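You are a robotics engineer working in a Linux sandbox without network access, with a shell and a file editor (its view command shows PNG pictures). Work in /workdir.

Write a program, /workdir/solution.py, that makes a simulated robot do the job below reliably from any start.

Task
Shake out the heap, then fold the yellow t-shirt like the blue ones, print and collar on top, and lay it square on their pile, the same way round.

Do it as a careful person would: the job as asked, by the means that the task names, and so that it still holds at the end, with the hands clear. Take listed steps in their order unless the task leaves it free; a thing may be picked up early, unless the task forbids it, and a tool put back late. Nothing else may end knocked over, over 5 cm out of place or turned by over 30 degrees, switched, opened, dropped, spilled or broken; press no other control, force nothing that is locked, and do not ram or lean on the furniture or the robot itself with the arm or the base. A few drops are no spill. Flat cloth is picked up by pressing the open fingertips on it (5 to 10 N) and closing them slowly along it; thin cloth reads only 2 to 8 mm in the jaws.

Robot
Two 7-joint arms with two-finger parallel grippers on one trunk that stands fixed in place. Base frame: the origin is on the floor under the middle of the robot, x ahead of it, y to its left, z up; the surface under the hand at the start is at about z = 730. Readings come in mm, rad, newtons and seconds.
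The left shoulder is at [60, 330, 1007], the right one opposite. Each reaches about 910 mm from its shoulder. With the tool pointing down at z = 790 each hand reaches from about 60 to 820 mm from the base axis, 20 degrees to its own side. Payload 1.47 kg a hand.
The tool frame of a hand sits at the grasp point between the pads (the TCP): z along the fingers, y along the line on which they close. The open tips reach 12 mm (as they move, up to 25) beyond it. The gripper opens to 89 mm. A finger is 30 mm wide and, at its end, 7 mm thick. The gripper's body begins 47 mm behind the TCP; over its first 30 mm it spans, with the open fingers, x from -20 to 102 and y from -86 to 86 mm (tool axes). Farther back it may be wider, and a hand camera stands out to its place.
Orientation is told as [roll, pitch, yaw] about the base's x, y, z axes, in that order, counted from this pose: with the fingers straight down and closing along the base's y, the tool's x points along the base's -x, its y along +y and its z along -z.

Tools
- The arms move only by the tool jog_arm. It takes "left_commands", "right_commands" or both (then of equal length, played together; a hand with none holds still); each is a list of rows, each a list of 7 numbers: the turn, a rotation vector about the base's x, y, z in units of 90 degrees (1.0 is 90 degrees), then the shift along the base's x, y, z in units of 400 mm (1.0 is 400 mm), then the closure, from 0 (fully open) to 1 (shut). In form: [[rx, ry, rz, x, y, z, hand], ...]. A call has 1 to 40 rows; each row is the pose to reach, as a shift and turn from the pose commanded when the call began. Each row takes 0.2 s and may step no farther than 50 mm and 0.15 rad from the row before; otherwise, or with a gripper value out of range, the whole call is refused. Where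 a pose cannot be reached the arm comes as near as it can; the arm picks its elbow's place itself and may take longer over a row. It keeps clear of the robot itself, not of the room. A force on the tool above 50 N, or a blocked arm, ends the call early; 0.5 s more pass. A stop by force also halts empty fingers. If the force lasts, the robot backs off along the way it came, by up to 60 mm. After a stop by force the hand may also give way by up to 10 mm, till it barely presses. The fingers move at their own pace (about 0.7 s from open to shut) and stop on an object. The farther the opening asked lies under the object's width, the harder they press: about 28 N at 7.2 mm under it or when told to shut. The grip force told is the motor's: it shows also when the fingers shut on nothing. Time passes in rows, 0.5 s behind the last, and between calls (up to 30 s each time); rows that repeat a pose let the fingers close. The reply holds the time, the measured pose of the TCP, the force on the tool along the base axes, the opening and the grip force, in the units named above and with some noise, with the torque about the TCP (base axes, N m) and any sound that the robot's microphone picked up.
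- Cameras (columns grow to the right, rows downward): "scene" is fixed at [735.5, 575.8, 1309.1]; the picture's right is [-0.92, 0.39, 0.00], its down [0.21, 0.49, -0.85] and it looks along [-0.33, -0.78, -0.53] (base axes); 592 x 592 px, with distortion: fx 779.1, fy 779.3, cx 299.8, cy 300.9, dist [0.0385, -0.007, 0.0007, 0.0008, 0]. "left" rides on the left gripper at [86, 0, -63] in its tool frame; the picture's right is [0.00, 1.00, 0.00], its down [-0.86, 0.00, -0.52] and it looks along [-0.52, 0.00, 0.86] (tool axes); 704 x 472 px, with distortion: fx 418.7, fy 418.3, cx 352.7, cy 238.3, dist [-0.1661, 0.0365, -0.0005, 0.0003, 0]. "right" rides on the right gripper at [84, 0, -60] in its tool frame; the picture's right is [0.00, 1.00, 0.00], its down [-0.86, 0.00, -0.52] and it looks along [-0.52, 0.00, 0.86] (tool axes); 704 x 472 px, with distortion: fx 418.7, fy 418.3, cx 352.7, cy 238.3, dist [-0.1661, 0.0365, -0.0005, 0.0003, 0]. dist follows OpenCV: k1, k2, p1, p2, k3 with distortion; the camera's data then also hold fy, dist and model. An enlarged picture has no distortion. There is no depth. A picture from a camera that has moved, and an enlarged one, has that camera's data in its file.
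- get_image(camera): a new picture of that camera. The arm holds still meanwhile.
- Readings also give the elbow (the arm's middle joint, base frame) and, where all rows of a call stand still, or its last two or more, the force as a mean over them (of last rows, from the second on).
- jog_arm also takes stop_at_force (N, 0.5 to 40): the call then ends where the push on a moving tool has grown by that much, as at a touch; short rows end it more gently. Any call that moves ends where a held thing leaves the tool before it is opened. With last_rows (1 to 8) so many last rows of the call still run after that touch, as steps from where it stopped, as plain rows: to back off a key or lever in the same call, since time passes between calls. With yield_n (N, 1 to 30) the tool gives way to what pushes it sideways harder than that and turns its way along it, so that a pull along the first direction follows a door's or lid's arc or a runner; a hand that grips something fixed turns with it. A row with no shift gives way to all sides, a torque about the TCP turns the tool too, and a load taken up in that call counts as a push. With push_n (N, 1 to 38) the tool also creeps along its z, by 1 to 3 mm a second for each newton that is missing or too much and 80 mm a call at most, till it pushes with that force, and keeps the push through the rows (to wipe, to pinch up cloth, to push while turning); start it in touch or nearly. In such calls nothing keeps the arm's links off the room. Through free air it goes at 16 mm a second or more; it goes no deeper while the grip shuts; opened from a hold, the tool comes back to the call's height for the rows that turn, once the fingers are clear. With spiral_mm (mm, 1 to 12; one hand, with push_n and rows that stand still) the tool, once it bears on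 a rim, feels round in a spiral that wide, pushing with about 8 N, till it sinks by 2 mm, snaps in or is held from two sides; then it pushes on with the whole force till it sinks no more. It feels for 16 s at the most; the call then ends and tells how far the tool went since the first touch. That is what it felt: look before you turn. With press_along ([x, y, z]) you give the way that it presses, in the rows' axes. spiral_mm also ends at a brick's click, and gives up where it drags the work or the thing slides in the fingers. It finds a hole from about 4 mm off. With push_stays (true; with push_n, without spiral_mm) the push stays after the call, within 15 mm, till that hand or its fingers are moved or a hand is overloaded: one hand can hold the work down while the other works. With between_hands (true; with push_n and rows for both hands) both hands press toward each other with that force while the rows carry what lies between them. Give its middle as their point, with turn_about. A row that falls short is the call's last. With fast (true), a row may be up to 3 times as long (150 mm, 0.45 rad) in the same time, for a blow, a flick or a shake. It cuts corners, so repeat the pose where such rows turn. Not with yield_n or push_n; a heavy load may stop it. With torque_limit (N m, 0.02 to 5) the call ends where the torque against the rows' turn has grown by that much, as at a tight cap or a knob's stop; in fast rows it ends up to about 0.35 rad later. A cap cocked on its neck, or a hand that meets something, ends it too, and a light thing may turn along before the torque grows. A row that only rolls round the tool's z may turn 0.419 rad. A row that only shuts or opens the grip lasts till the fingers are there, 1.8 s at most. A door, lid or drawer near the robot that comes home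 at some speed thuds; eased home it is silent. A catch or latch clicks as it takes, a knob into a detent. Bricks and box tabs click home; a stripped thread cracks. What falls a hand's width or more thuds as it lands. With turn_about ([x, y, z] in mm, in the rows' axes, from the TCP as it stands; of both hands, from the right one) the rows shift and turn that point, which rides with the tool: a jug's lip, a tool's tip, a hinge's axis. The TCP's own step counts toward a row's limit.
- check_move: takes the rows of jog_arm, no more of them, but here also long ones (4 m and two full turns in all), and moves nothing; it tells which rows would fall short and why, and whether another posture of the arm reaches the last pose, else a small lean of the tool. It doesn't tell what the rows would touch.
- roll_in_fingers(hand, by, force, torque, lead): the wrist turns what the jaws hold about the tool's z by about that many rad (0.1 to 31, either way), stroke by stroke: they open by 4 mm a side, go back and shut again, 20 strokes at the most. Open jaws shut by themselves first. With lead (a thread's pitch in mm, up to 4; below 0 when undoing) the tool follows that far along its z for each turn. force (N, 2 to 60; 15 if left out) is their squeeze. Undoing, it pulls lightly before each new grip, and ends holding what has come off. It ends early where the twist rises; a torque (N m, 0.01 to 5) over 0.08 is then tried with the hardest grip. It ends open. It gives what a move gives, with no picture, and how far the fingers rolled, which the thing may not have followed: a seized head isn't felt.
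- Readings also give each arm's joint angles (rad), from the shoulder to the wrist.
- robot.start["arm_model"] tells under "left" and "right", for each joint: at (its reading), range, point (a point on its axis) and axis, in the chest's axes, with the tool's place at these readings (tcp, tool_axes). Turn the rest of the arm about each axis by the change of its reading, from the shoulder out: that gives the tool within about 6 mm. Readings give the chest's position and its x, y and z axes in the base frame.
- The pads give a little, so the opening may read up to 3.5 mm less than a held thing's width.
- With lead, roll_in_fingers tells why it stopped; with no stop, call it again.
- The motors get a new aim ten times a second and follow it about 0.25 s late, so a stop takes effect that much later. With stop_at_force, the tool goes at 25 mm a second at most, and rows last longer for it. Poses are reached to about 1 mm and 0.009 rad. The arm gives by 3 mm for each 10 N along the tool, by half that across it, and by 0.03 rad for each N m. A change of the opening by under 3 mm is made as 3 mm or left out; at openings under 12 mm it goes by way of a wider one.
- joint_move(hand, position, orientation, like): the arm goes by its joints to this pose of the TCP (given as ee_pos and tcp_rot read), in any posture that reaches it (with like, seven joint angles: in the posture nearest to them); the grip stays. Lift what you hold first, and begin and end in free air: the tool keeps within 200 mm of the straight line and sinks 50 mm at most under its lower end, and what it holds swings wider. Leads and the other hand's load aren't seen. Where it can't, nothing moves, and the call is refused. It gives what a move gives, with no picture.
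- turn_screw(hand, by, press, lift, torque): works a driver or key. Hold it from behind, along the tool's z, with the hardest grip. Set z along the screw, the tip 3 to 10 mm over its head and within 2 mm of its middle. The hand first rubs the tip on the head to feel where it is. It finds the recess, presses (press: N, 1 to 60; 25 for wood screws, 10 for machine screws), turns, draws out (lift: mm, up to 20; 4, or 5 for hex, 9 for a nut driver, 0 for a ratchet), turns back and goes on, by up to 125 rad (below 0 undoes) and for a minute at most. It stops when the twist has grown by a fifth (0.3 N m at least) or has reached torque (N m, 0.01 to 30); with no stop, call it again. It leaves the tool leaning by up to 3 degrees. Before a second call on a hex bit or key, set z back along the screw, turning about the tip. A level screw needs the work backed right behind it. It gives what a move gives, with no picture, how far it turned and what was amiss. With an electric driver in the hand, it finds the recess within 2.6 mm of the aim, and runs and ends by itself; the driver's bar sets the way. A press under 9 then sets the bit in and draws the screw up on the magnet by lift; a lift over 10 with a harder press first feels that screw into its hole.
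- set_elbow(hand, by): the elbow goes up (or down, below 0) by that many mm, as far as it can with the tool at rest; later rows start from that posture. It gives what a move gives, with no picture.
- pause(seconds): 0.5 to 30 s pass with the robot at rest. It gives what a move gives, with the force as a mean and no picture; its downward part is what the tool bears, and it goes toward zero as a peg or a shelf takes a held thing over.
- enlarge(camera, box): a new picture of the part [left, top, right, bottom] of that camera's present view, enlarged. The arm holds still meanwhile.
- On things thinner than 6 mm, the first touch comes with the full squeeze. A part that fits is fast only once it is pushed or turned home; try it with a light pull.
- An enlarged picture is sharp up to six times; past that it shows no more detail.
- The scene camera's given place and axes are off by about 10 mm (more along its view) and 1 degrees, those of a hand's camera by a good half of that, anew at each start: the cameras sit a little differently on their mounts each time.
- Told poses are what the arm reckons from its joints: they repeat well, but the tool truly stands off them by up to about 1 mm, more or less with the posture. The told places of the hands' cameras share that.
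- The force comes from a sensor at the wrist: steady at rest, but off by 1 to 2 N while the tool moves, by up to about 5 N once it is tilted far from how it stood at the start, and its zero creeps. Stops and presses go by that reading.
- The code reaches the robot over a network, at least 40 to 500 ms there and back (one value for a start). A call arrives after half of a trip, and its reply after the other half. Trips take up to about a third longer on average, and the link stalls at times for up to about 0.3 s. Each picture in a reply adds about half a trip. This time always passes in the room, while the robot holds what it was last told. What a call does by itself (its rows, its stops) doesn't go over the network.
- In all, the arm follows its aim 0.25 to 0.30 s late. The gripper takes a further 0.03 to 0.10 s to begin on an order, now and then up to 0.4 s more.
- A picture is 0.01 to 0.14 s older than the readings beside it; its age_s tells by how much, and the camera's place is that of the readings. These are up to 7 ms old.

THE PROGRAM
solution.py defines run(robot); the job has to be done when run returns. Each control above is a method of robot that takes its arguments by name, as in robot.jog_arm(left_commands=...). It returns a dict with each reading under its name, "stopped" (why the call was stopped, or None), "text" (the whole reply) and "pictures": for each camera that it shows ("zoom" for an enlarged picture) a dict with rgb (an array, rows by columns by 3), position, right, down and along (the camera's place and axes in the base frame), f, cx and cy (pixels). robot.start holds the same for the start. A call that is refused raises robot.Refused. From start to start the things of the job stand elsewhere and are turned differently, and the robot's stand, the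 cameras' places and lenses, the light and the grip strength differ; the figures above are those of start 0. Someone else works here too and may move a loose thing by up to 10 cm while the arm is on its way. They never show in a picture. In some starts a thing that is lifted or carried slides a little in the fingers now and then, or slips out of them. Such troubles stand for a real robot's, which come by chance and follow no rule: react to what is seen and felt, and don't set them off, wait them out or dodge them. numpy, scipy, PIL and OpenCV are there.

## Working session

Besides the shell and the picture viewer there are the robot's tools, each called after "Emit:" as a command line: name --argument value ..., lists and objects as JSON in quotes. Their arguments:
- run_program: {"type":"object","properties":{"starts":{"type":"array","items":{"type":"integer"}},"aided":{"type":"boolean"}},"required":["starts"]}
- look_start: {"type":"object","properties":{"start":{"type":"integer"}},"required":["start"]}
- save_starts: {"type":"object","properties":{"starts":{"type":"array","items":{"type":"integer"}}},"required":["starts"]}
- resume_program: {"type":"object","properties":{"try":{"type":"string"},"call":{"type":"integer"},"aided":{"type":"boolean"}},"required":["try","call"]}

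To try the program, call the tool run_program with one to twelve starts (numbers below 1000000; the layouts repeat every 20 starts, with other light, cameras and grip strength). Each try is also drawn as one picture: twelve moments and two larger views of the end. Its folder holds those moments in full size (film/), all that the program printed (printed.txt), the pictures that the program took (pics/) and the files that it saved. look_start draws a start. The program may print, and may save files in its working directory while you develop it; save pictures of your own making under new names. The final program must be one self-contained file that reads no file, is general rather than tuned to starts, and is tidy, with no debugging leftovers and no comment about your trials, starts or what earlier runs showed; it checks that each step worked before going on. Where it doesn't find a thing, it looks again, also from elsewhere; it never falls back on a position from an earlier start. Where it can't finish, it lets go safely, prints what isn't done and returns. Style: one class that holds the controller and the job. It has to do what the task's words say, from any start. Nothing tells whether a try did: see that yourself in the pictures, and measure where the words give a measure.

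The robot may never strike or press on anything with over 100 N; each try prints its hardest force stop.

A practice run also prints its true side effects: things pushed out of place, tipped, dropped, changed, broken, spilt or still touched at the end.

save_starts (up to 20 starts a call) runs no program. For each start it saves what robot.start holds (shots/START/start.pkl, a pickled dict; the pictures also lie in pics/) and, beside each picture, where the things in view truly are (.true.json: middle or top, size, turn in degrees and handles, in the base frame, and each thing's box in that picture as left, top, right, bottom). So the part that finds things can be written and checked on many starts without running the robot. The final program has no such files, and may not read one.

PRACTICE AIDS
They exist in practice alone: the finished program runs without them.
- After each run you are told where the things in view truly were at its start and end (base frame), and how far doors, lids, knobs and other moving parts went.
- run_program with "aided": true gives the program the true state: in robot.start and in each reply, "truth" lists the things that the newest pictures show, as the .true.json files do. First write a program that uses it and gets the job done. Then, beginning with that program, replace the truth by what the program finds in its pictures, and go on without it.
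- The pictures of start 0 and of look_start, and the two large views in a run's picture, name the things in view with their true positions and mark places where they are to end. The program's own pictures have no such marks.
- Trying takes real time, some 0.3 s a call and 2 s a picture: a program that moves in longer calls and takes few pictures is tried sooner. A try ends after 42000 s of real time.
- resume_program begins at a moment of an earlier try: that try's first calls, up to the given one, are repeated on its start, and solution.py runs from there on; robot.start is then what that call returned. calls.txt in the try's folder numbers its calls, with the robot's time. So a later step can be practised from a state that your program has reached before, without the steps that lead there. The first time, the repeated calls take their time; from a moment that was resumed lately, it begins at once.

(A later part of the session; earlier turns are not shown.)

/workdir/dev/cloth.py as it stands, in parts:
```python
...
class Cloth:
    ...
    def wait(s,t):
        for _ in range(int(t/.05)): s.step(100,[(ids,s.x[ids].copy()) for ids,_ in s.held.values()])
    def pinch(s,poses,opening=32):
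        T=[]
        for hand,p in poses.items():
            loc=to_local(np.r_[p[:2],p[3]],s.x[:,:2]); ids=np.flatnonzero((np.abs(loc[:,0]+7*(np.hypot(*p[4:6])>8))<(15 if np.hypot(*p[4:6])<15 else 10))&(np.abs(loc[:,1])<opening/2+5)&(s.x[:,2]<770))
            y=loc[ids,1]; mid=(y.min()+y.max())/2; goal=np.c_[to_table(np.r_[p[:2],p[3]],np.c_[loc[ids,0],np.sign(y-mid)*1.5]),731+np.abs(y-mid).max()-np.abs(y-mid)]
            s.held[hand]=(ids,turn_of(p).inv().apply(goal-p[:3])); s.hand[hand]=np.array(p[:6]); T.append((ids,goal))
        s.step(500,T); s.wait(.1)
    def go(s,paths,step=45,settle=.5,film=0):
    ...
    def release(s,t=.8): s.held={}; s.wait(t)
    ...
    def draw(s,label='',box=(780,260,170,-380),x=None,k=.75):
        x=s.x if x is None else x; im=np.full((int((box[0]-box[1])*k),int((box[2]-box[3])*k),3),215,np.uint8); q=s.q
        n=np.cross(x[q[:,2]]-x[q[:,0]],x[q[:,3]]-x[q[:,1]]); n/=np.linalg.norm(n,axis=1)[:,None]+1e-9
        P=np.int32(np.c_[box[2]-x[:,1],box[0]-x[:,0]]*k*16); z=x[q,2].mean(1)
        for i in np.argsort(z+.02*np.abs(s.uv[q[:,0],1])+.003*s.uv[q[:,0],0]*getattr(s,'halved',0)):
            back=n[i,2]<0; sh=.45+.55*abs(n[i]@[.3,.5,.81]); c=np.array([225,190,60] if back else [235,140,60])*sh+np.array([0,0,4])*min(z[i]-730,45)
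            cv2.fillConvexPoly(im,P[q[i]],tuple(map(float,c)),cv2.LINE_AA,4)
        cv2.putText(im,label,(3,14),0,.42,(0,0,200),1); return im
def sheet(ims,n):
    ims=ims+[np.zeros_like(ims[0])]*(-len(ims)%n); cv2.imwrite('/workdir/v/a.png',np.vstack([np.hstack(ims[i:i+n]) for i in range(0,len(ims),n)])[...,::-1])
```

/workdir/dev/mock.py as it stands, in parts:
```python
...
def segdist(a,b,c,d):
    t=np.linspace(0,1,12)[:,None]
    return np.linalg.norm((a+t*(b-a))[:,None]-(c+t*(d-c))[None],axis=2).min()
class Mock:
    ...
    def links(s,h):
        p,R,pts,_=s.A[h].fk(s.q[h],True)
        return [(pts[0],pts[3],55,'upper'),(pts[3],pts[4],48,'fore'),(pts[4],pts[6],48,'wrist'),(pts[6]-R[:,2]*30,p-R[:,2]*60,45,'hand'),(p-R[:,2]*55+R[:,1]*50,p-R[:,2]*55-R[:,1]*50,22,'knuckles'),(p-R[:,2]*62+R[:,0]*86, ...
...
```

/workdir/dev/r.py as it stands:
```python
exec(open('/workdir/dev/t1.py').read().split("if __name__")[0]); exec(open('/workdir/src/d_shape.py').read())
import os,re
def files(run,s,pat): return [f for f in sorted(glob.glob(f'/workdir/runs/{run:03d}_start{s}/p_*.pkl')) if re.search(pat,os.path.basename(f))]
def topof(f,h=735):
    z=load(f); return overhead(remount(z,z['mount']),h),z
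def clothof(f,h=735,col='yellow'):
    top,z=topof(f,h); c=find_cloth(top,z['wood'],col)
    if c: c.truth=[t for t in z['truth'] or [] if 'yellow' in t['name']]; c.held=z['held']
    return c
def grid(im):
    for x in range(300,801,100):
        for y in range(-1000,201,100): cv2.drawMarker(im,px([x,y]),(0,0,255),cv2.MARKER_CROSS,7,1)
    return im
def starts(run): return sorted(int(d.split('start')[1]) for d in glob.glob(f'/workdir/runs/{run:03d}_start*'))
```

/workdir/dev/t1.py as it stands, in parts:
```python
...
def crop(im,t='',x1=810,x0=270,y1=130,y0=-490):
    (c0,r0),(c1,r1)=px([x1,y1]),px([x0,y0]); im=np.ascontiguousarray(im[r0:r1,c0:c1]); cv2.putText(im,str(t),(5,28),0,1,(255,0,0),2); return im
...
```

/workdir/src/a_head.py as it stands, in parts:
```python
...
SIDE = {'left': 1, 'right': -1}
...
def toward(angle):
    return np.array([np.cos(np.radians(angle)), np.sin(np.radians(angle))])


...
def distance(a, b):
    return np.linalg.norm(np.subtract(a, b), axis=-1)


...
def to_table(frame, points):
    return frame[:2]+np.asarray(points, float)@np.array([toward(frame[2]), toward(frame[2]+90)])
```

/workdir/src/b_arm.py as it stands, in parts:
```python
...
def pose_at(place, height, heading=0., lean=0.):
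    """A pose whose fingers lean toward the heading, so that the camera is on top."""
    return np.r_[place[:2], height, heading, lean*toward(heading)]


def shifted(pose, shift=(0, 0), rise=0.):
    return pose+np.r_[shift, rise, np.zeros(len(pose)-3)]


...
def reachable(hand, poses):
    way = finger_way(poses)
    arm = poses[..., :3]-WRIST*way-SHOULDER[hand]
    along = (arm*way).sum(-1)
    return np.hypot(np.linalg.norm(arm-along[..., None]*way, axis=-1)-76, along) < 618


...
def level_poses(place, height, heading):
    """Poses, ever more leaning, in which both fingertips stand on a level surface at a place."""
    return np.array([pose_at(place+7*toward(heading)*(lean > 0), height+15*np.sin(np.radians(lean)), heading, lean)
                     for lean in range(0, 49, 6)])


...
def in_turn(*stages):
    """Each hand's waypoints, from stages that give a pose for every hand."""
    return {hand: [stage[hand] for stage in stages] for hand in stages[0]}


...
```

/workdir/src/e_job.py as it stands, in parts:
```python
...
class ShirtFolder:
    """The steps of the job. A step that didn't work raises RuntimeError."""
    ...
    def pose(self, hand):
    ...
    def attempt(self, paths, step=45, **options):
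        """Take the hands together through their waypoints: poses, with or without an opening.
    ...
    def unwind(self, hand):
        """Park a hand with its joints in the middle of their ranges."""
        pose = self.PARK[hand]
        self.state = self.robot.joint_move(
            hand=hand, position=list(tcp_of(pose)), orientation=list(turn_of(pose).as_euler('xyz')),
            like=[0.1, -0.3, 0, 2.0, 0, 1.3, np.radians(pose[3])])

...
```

View /workdir/v/a.png

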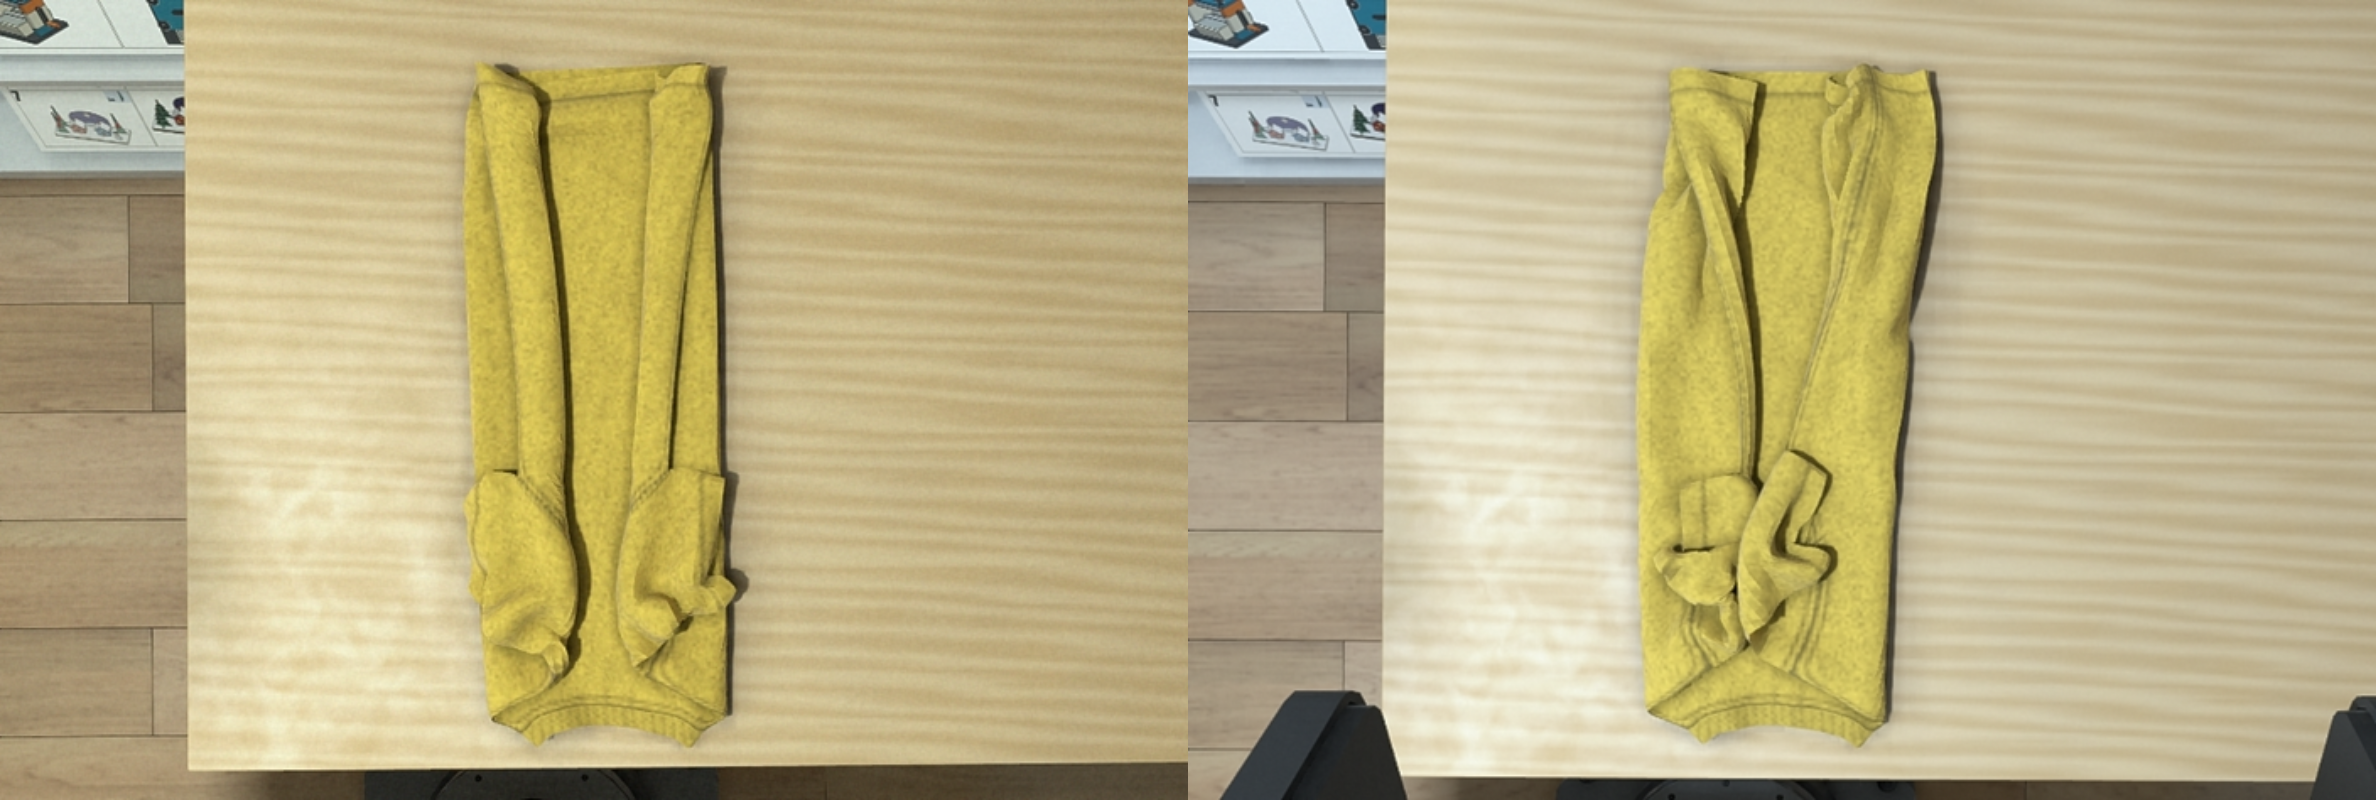

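```bash
cd /workdir/dev && cat kin.py mock.py dry4.py
```

```text
import numpy as np, pickle
from scipy.spatial.transform import Rotation as Rot
from scipy.optimize import least_squares
R0=np.diag([-1.,1,-1])
def tool(r,p,y): return Rot.from_euler('xyz',[r,p,y],degrees=True).as_matrix()@R0
class Arm:
    def __init__(s, m, chest=(0,0,1007.)):
        s.at=np.array(m['at']); s.rng=np.array(m['range']); s.pt=np.array(m['point'])+chest; s.ax=np.array(m['axis']); s.ax/=np.linalg.norm(s.ax,axis=1)[:,None]
        s.tcp=np.array(m['tcp'])+chest; s.R=np.array(m['tool_axes']).T
    def fk(s,q,full=False):
        R=np.eye(3); t=np.zeros(3); pts=[];axs=[]
        Rs=Rot.from_rotvec(s.ax*(np.array(q)-s.at)[:,None]).as_matrix()
        for i in range(7):
            pts.append(R@s.pt[i]+t); axs.append(R@s.ax[i])
            t=R@(s.pt[i]-Rs[i]@s.pt[i])+t; R=R@Rs[i]
        if full: return R@s.tcp+t, R@s.R, np.array(pts), np.array(axs)
        return R@s.tcp+t, R@s.R
    def ik(s,p,R,q0,w=1.0):
        def f(q):
            a,b=s.fk(q)
            return np.r_[a-p, 300*Rot.from_matrix(b@R.T).as_rotvec(), w*(q-q0)]
        r=least_squares(f,np.clip(q0,s.rng[:,0]+.01,s.rng[:,1]-.01),bounds=(s.rng[:,0],s.rng[:,1]))
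        return r.x, np.linalg.norm(r.fun[:6])
if __name__=='__main__':
    np.set_printoptions(precision=2,suppress=True,linewidth=200)
    d=pickle.load(open('shots/0/start.pkl','rb'))
    for h in ('right','left'):
        A=Arm(d['arm_model'][h])
        p,R,pts,axs=A.fk(np.zeros(7),True)
        print(h,p,R,pts,axs,sep='\n')
    A=Arm(d['arm_model']['right'])
    print(A.fk([-1.426, 1.702, 1.901, 1.906, -1.395, 2.236, -1.021]), tool(-20,0,-90))
    for i in range(20):
        d=pickle.load(open(f'shots/{i}/start.pkl','rb'))
        print(i,d['left_joint angles'],d['right_joint angles'],d['left_tcp_rot'],d['right_tcp_rot'],d['chest position'],d['arm_model']['right']['point'][0])
import sys; sys.path.insert(0,'/workdir/dev')
import numpy as np, pickle, glob, os
from scipy.spatial.transform import Rotation as Rot
from kin import Arm, R0
class Refused(Exception): pass
def segdist(a,b,c,d):
    t=np.linspace(0,1,12)[:,None]
    return np.linalg.norm((a+t*(b-a))[:,None]-(c+t*(d-c))[None],axis=2).min()
class Mock:
    Refused=Refused
    def __init__(s,start,pics,truth=None):
        s.start=pickle.load(open(f'/workdir/shots/{start}/start.pkl','rb'))
        s.A={h:Arm(s.start['arm_model'][h]) for h in ('left','right')}
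        s.q={h:s.A[h].at.copy() for h in s.A}; s.g={h:0. for h in s.A}
        s.cmd={h:s.A[h].fk(s.q[h]) for h in s.A}
        s.t=0; s.pics=pics; s.n=0; s.truth=truth; s.calls=0; s.last=None
    def say(s,t):
        s.said=getattr(s,'said',[])
        if s.calls not in s.said and len(s.said)<8: s.said.append(s.calls); print(t[:120])
    def reply(s,text='',stopped=None,**kw):
        s.calls+=1; s.t+=0.3
        r={'time_s':s.t,'text':text,'stopped':stopped,'pictures':{},'truth':s.truth}
        for h in s.A:
            p,R=s.A[h].fk(s.q[h])
            r.update({h+'_ee_pos':p.tolist(),h+'_tcp_rot':Rot.from_matrix(R@R0).as_euler('xyz').tolist(),h+'_force':[0,0,0],h+'_gripper_width':max(5,89*(1-s.g[h])),h+'_finger_force':28*(s.g[h]>.99),h+'_joint angles':s.q[h].tolist()})
        r.update(kw); return r
    def solve(s,h,p,R):
        A=s.A[h]; q=s.q[h].copy()
        for it in range(25):
            a,B,pts,axs=A.fk(q,True)
            e=np.r_[p-a,300*Rot.from_matrix(R@B.T).as_rotvec()]
            if np.linalg.norm(e)<0.3 and it>0: break
            J=np.vstack([np.cross(axs,a-pts).T,300*axs.T])
            Jp=J.T@np.linalg.inv(J@J.T+25*np.eye(6))
            dq=Jp@e
            if it==0: dq+=(np.eye(7)-Jp@J)@(np.array([0,0,-q[2],0,0,0,0])*0.1)
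            q=np.clip(q+dq*min(1,0.3/max(abs(dq).max(),1e-9)),A.rng[:,0],A.rng[:,1]); q[3]=max(q[3],0.45)
        if np.linalg.norm(e)>4: return np.linalg.norm(e)
        s.q[h]=q; return np.linalg.norm(e)
    def links(s,h):
        p,R,pts,_=s.A[h].fk(s.q[h],True)
        return [(pts[0],pts[3],55,'upper'),(pts[3],pts[4],48,'fore'),(pts[4],pts[6],48,'wrist'),(pts[6]-R[:,2]*30,p-R[:,2]*60,45,'hand'),(p-R[:,2]*55+R[:,1]*50,p-R[:,2]*55-R[:,1]*50,22,'knuckles'),(p-R[:,2]*62+R[:,0]*86,p-R[:,2]*120+R[:,0]*30,18,'cam'),(p,p-R[:,2]*50,18,'fingers')]
    def jog_arm(s,left_commands=None,right_commands=None,fast=False,**kw):
        C={h:np.array(c,float) for h,c in (('left',left_commands),('right',right_commands)) if c is not None}
        n=len(next(iter(C.values()))); assert all(len(c)==n for c in C.values()) and 1<=n<=40
        assert not (fast and ('push_n' in kw or 'yield_n' in kw))
        base=dict(s.cmd); text=''
        for i in range(n):
            for h,c in C.items():
                prev=c[i-1] if i else np.zeros(7)
                d=np.linalg.norm(c[i,3:6]-prev[3:6])*400; a=(Rot.from_rotvec(c[i,:3]*np.pi/2)*Rot.from_rotvec(prev[:3]*np.pi/2).inv()).magnitude()
                if d>50*(3 if fast else 1) or a>.15*(3 if fast else 1) or not 0<=c[i,6]<=1: raise Refused(f'row {i} {h} {d} {a} {c[i,6]}')
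                p=base[h][0]+c[i,3:6]*400; R=Rot.from_rotvec(c[i,:3]*np.pi/2).as_matrix()@base[h][1]
                q0=s.q[h]; e=s.solve(h,p,R); s.cmd[h]=(p,R); s.g[h]=c[i,6]
                if e>4: s.say(f'MOCK call {s.calls} row {i} {h} short by {e:.0f} at {p.round()} q {s.q[h].round(1)}')
                low=min(min(a[2],b[2])-r for a,b,r,nm in s.links(h) if nm!='fingers')
                if low<733: s.say(f'MOCK call {s.calls} row {i} {h} body low {low:.0f}')
            gap=min((segdist(a,b,c,d)-r-t,n1,n2) for a,b,r,n1 in s.links('left') for c,d,t,n2 in s.links('right'))
            if gap[0]<15: s.say(f'MOCK call {s.calls} row {i} arms near {gap}')
            s.t+=0.2
            if 'stop_at_force' in kw:
                if len(C)==2 and i>=3:
                    s.t+=.5; return s.reply(stopped='force')
        s.t+=.5
        return s.reply(text)
    def joint_move(s,hand,position,orientation,like=None):
        R=Rot.from_euler('xyz',orientation).as_matrix()@R0
        s.q[hand],e=s.A[hand].ik(np.array(position),R,np.array(like if like is not None else s.q[hand]),w=0.3)
        assert e<3,e
        s.cmd[hand]=s.A[hand].fk(s.q[hand]); s.t+=3.5
        return s.reply()
    def pause(s,seconds): s.t+=seconds; return s.reply()
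    def get_image(s,camera):
        if camera!='right': return s.reply(pictures={camera:s.start['pictures'][camera]})
        p=pickle.load(open(s.pics[min(s.n,len(s.pics)-1)],'rb')); s.n+=1; s.last=p
        s.truth=p.get('truth')
        return s.reply(pictures={camera:p})
    def enlarge(s,camera,box):
        assert box[2]>box[0] and box[3]>box[1]
        return s.reply(pictures={'zoom':s.last})
def go(start,pics):
    os.makedirs('/tmp/mock',exist_ok=True); os.chdir('/tmp/mock'); open('log.txt','w')
    ns={}; exec(compile(open('/workdir/solution.py').read(),'solution.py','exec'),ns)
    m=Mock(start,pics); ns['run'](m); print('mock ended',round(m.t,1),'s',m.calls,'calls')
import sys; sys.path.insert(0,'/workdir/dev')
from mock import *
import cv2, json, time, re, traceback
os.makedirs('/tmp/mock',exist_ok=True); os.chdir('/tmp/mock'); open('log.txt','w')
exec(compile(open('/workdir/solution.py').read(),'solution.py','exec'))
RAISE=0; exec(open('/workdir/src/x_dry.py').read().split('class Dry')[0])
def clothof(f,h=735):
    z=pickle.load(open(f,'rb')); return find_cloth(overhead(remount(z,z['mount']),h),z['wood'],'yellow')
class T(Trial):
    def holds(s,h): return True
    def look_at_work(s,thickness=5): s.retire(s.WORK_VIEWS[0]); return s.seq.pop(0)
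    def find_pile(s,near): s.retire(view_from(*near[:2],1200)); return SimpleNamespace(frame=np.array([*near[:2],(list(near)+[-20])[2]]),size=np.array([216.,175]))
    def judge(s,frame): s.retire(view_from(*frame[:2],1250)); s.snap([*frame[:2],790])
    def put_down(s): print('put_down', traceback.format_exc().strip().split('\n')[-1]); super().put_down()
for st in map(int,sys.argv[1:]):
    m=Mock(st,[f'/workdir/runs/005_start0/p_0{i}_v{i}.pkl' for i in range(4)]); m.last=m.start['pictures']['scene']
    m.say=lambda t,m=m,seen=set():(m.calls in seen) or 'knuckles' in t or (seen.add(m.calls),print(t[:130],[f.name for f in traceback.extract_stack() if f.filename=='solution.py'][-9:-4]))
    spy=Spy(m); job=spy.job=T(spy); k=start_number(m); print('==',st,k)
    job.style, job.GRIP, job.RELEASE, job.SIDE_ALLOWANCE, job.HALF_ALLOWANCE = VARIANTS[k]
    for hand in SIDE: job.unwind(hand)
    fs=sorted(glob.glob(f'/workdir/runs/007_start{st%20}/p_*zoom_lay_flat.pkl'))[:4]
    job.seq=[clothof(f) for f in fs]; n=len(fs)
    for i in range(n):
        c=job.look_at_work()
        try: job.open_further(c,read_shirt(c),False)
        except RuntimeError: job.put_down()
    c=clothof(fs[0]); job.drag_in(c)
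    frame=np.array([298,-100,0.]); job.seq=stages(frame)
    job.fold_and_stack(job.seq.pop(0),SimpleNamespace(frame=frame),job.find_pile([480,-800]))
```

```bash
cd /workdir/dev && cat > c2.py <<'E'
exec(open('/workdir/dev/cloth.py').read())
import time
from multiprocessing import Pool
def under(c,fr,side,H,inw,drag=0,v=92,land=10,us=(60,410),step=40,steep=0):
    across=toward(fr[2]+90)*side
    P={h:pose_at(to_table(fr,[u,side*v]),730,0) for h,u in zip(('right','left'),us)}
    c.pinch(P)
    top=lambda p: shifted(p,-inw*across,H)
    c.go({h:[top(p),top(p),shifted(p,(drag-8-steep)*across,land+(15 if steep else 0)),shifted(p,(drag-8)*across,land)] for h,p in P.items()},step); c.release(.6)
def trial(a):
    ell,mu,H,inw,drag=a; fr=np.array([762,-100,180.]); c=Cloth(fr,up=True,ell=ell,mu=mu,damp=2); c.wait(.1)
    under(c,fr,1,H,inw,drag); i1=c.draw(str(a),(800,280,170,-300),k=.7)
    under(c,fr,-1,H,inw,drag); x=c.x; im=c.draw('',(800,280,40,-240),k=.7)
    m=x*[1,1,-1]+[0,0,1480]; i3=c.draw('below',(800,280,40,-240),x=m,k=.7)
    print(a,[int(np.ptp(x[np.abs(c.uv[:,0]-u)<6,1])) for u in (60,130,220,320,430)],'z',int(x[:,2].max()-730))
    return np.hstack([i1,im,i3])
if __name__=='__main__':
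    t=time.time(); ims=Pool(2).map(trial,[(7,.5,110,100,0),(10,.5,110,100,0),(7,.5,140,110,0),(10,.5,140,110,0),(7,.5,170,120,10),(10,.5,170,120,10)]); print(time.time()-t); sheet(ims,2)
E
python3 c2.py
```

```text
(10, 0.5, 110, 100, 0) [196, 185, 179, 185, 197] z 13
(7, 0.5, 140, 110, 0) [205, 196, 182, 186, 198] z 15
(7, 0.5, 170, 120, 10) [218, 213, 206, 204, 205] z 15
(7, 0.5, 110, 100, 0) [196, 182, 178, 180, 195] z 14
(10, 0.5, 140, 110, 0) [206, 192, 183, 189, 198] z 16
(10, 0.5, 170, 120, 10) [221, 212, 202, 201, 206] z 12
57.03044676780701
```

View /workdir/v/a.png

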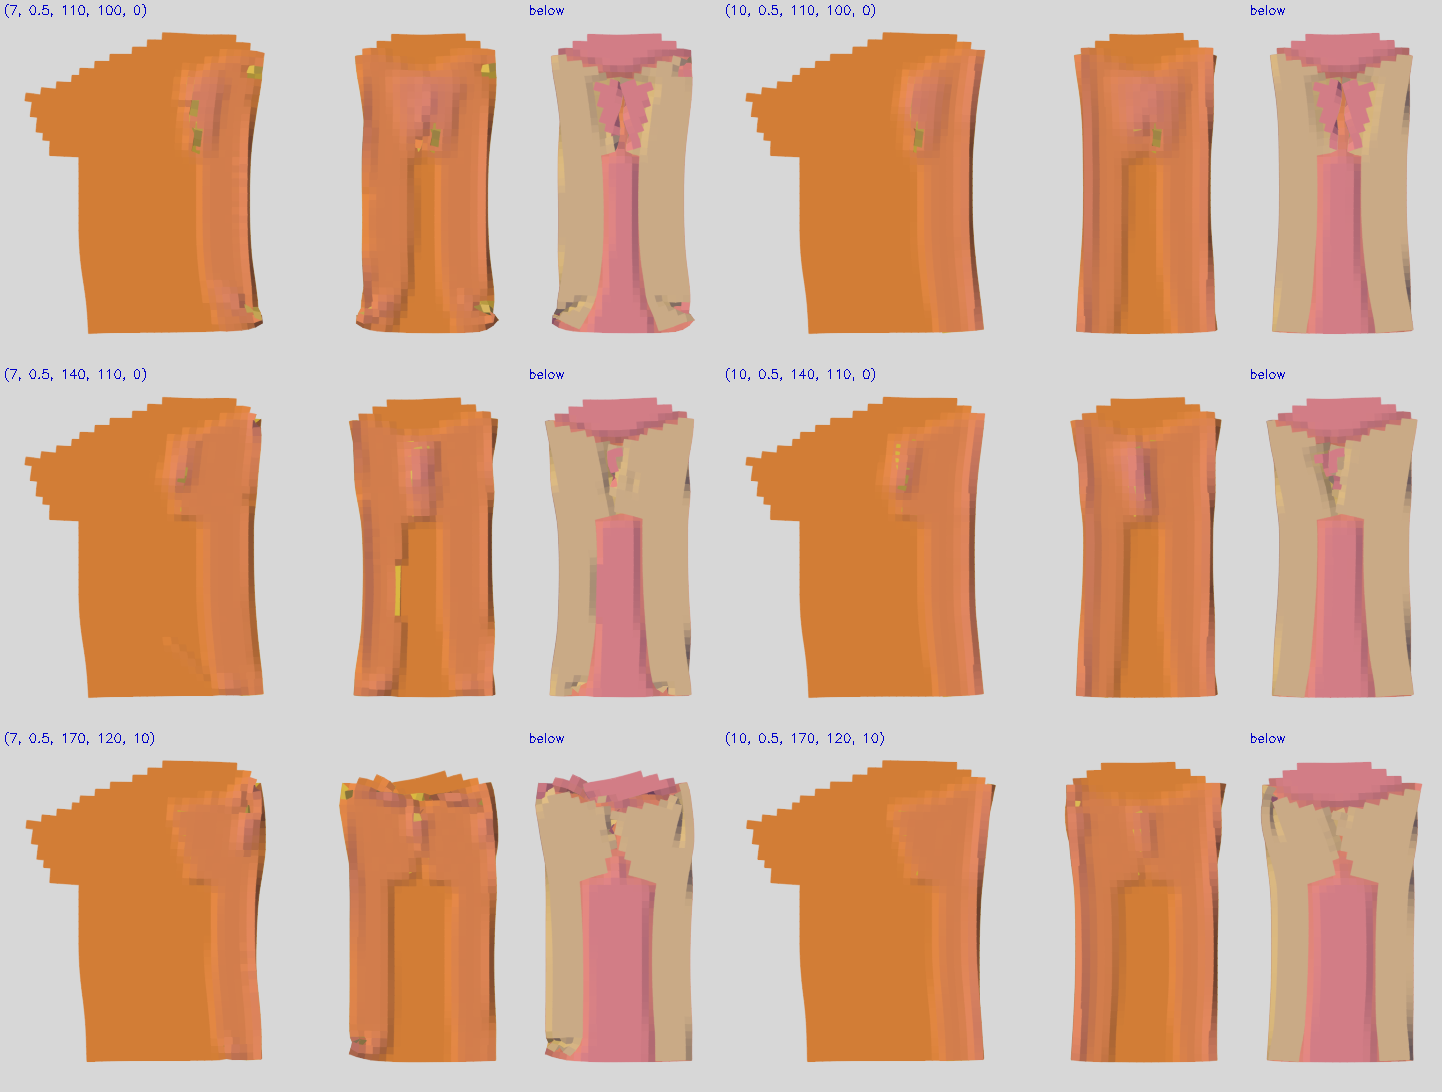

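```bash
cd /workdir/dev && cat > f3.py <<'E'
import sys; sys.path.insert(0,'/workdir/dev')
from mock import *
import cv2
for f in 'a_head b_arm c_vision d_shape e_job'.split(): exec(open(f'/workdir/src/{f}.py').read())
from multiprocessing import Pool
def case(a):
    hx,hy,th,side,far,nl=a
    m=Mock(0,[]); m.say=lambda t:None; j=ShirtFolder(m)
    for h in SIDE: j.unwind(h)
    fr=np.r_[np.array([hx,hy])+437*toward(th),th+180]; near='left' if far=='right' else 'right'
    P={}
    for h,u in ((far,75),(near,390)):
        o=level_poses(to_table(fr,[u,-side*88]),730,th); g=reachable(h,o)
        if not g.any(): return a,'no reach'
        P[h]=o[max(g.argmax(),nl//6)]
    gaps=[];errs=[]
    inward=-side*toward(th+90)
    for k,st in enumerate(({h:shifted(p,rise=140) for h,p in P.items()},P,{h:shifted(p,110*inward,130) for h,p in P.items()})):
        j.attempt(in_turn(st),120)
        errs.append(max(distance(j.pose(h)[:3],st[h][:3]) for h in P))
        gaps.append(min((round(segdist(a_,b,c,d)-r-t),n1,n2) for a_,b,r,n1 in m.links('left') for c,d,t,n2 in m.links('right')))
    return a,f"lean {np.hypot(*P[far][4:]):.0f} err {max(errs):.0f} gap {min(gaps)} q4 {max(m.q[h][3] for h in SIDE):.1f}"
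if __name__=='__main__':
    A=[(hx,hy,th,side,'right',nl) for hx,hy,th in ((329,-100,0),(350,-70,-15),(380,-50,-25)) for side in (1,-1) for nl in (0,18)]
    A+=[(329,-30,0,1,'right',0),(329,-30,0,1,'right',18),(329,-30,0,-1,'left',0),(329,-30,0,-1,'left',18)]
    for r in Pool(2).map(case,A): print(*r)
E
python3 f3.py
```

```text
(329, -100, 0, 1, 'right', 0) lean 6 err 0 gap (55, 'hand', 'fore') q4 1.8
(329, -100, 0, 1, 'right', 18) lean 18 err 0 gap (75, 'hand', 'fore') q4 2.0
(329, -100, 0, -1, 'right', 0) lean 0 err 0 gap (37, 'hand', 'fore') q4 2.0
(329, -100, 0, -1, 'right', 18) lean 18 err 0 gap (53, 'hand', 'fore') q4 2.2
(350, -70, -15, 1, 'right', 0) lean 6 err 0 gap (89, 'hand', 'fore') q4 1.9
(350, -70, -15, 1, 'right', 18) lean 18 err 0 gap (109, 'hand', 'fore') q4 2.1
(350, -70, -15, -1, 'right', 0) lean 0 err 0 gap (75, 'hand', 'fore') q4 2.0
(350, -70, -15, -1, 'right', 18) lean 18 err 0 gap (89, 'hand', 'fore') q4 2.2
(380, -50, -25, 1, 'right', 0) lean 12 err 0 gap (101, 'hand', 'fore') q4 1.8
(380, -50, -25, 1, 'right', 18) lean 18 err 0 gap (127, 'cam', 'wrist') q4 2.1
(380, -50, -25, -1, 'right', 0) lean 0 err 0 gap (101, 'hand', 'fore') q4 1.9
(380, -50, -25, -1, 'right', 18) lean 18 err 0 gap (114, 'hand', 'fore') q4 2.2
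(329, -30, 0, 1, 'right', 0) lean 18 err 0 gap (57, 'hand', 'fore') q4 2.1
(329, -30, 0, 1, 'right', 18) lean 18 err 0 gap (90, 'hand', 'fore') q4 2.2
(329, -30, 0, -1, 'left', 0) lean 30 err 0 gap (54, 'fore', 'hand') q4 2.2
(329, -30, 0, -1, 'left', 18) lean 30 err 0 gap (86, 'wrist', 'cam') q4 2.4
```

```bash
cd /workdir/dev && cat > t13.py <<'E'
exec(open('/workdir/dev/r.py').read())
ims=[]
for run in (5,7,13):
  for s in starts(run):
    for f in files(run,s,'zoom_lay_flat'):
        c=clothof(f)
        if c and c.area>118000 and len(c.printed)>60: ims.append(crop(grid(c.top.copy()),f'{run}/{s} #{os.path.basename(f)[2:5]}',850,270,130,-500))
print(len(ims)); sheet(ims[:21],7,'a',0.55)
E
python3 t13.py; grep -n "def lay_by_hem" -A22 e_job_007.py; grep -n "def fling" -A14 e_job_007.py
```

```text
2
```

View /workdir/v/a.png

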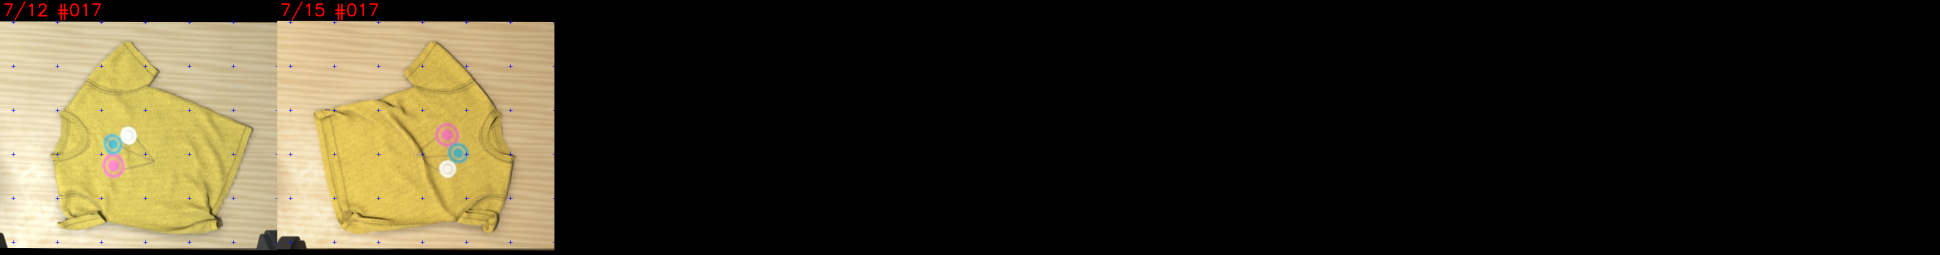

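```bash
cd /workdir/dev && python3 t9.py 7 0 1 2 3 4 5 6 8 9 12 15 17; python3 -c "
import cv2; a=cv2.imread('/workdir/v/a.png'); print(a.shape); h=a.shape[0]//2; import numpy as np
b=np.hstack([a[:h,:a.shape[1]*5//7],a[h:2*h,:a.shape[1]*5//7]]); cv2.imwrite('/workdir/v/a.png',cv2.resize(b,None,fx=.8,fy=.8,interpolation=cv2.INTER_AREA))"
```

```text
(2957, 1940, 3)
```

View /workdir/v/a.png

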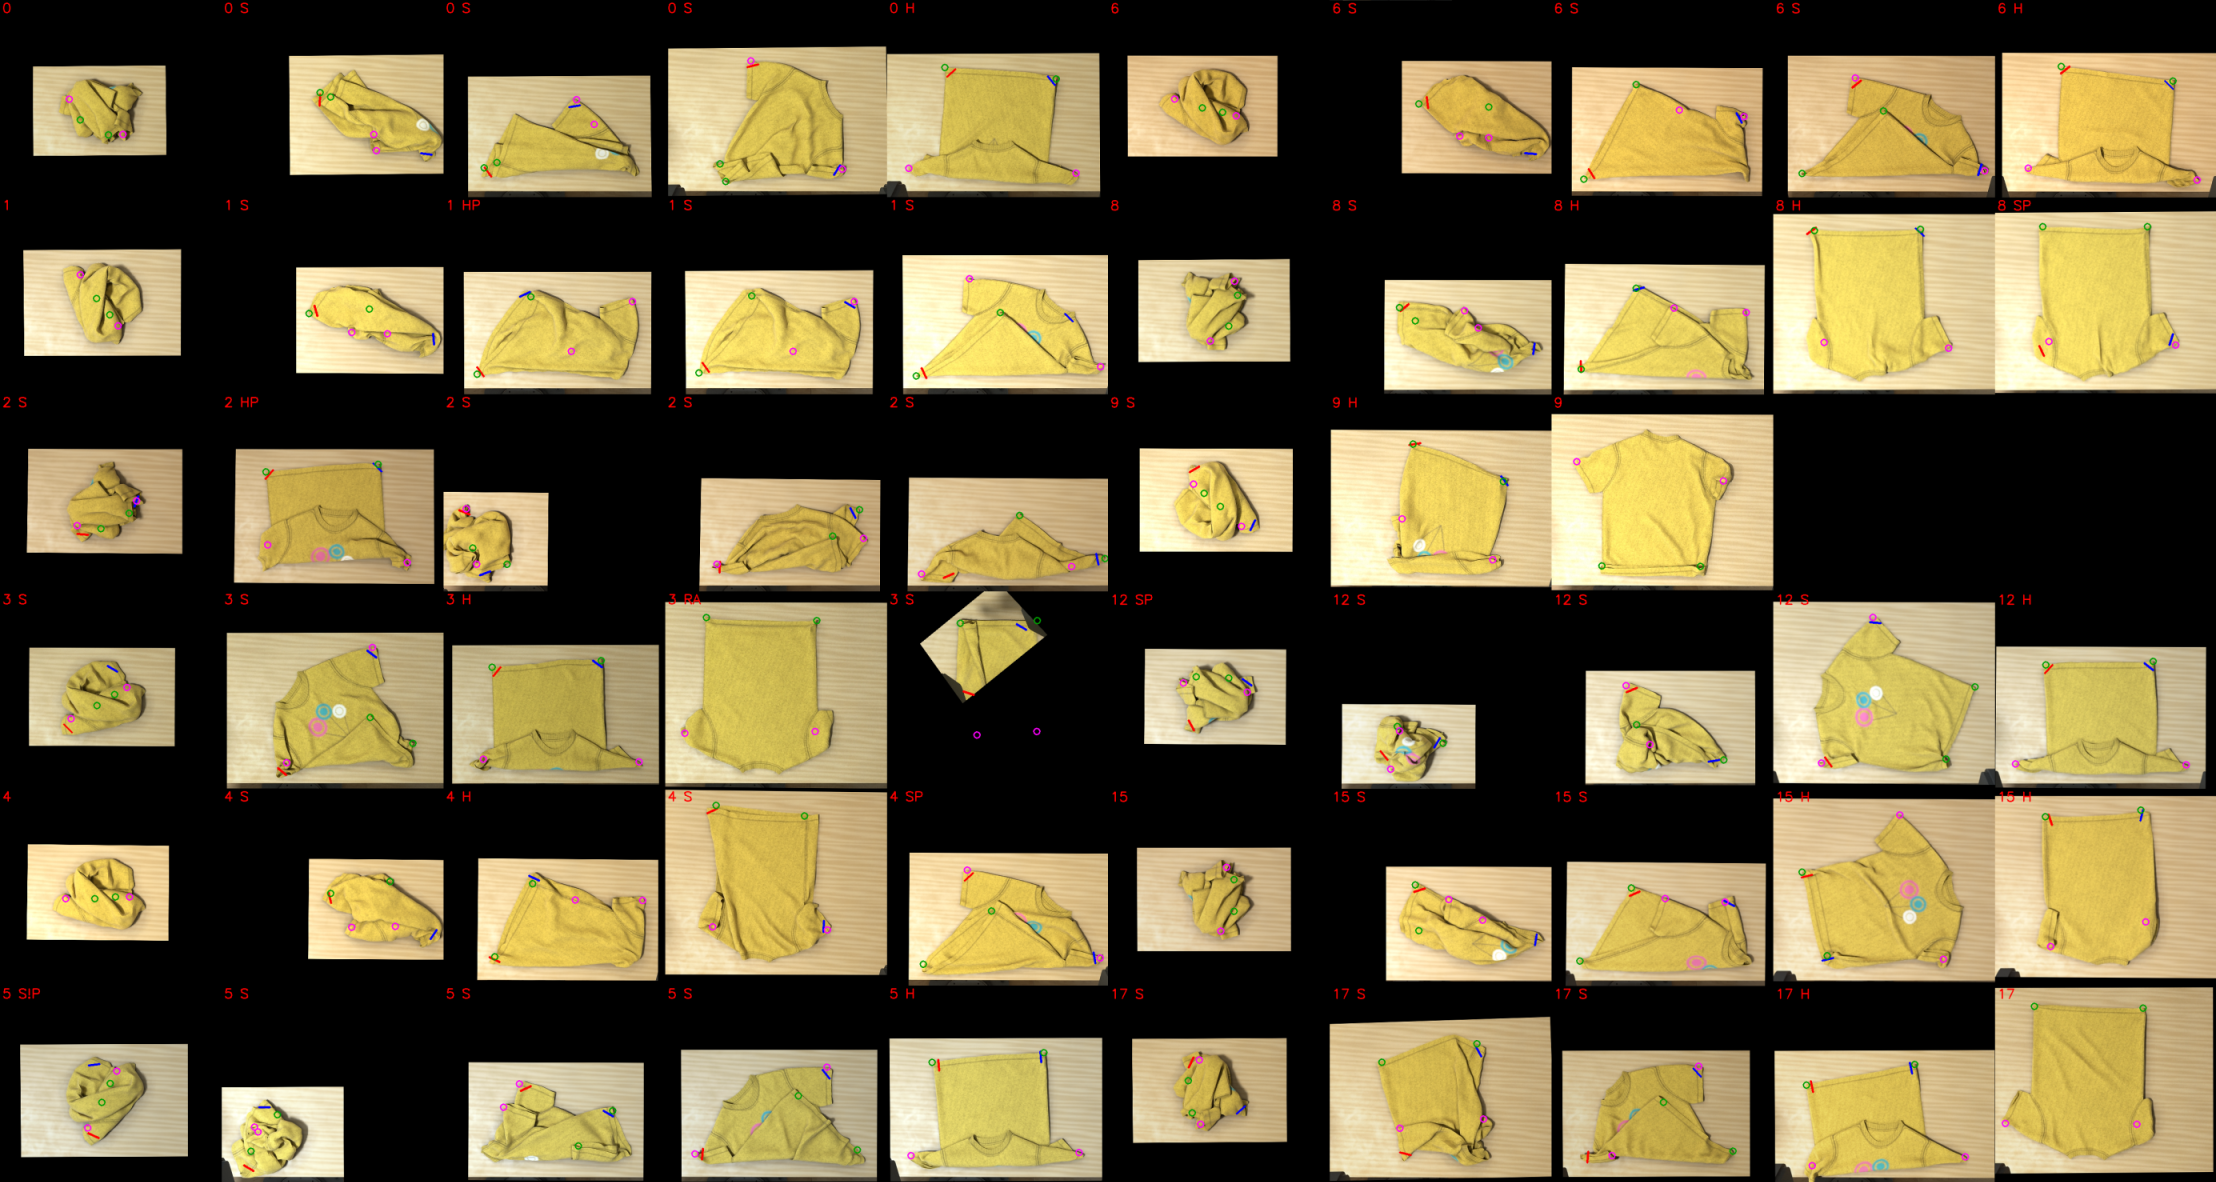

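```bash
cd /workdir/dev && python3 t9.py 13 0 1 2 22 3 23 5 8 9 29 17 37; python3 -c "
import cv2; a=cv2.imread('/workdir/v/a.png'); print(a.shape); h=a.shape[0]//2; import numpy as np
b=np.hstack([a[:h,:a.shape[1]*5//7],a[h:2*h,:a.shape[1]*5//7]]); cv2.imwrite('/workdir/v/a.png',cv2.resize(b,None,fx=.8,fy=.8,interpolation=cv2.INTER_AREA))"
```

```text
(2957, 1940, 3)
```

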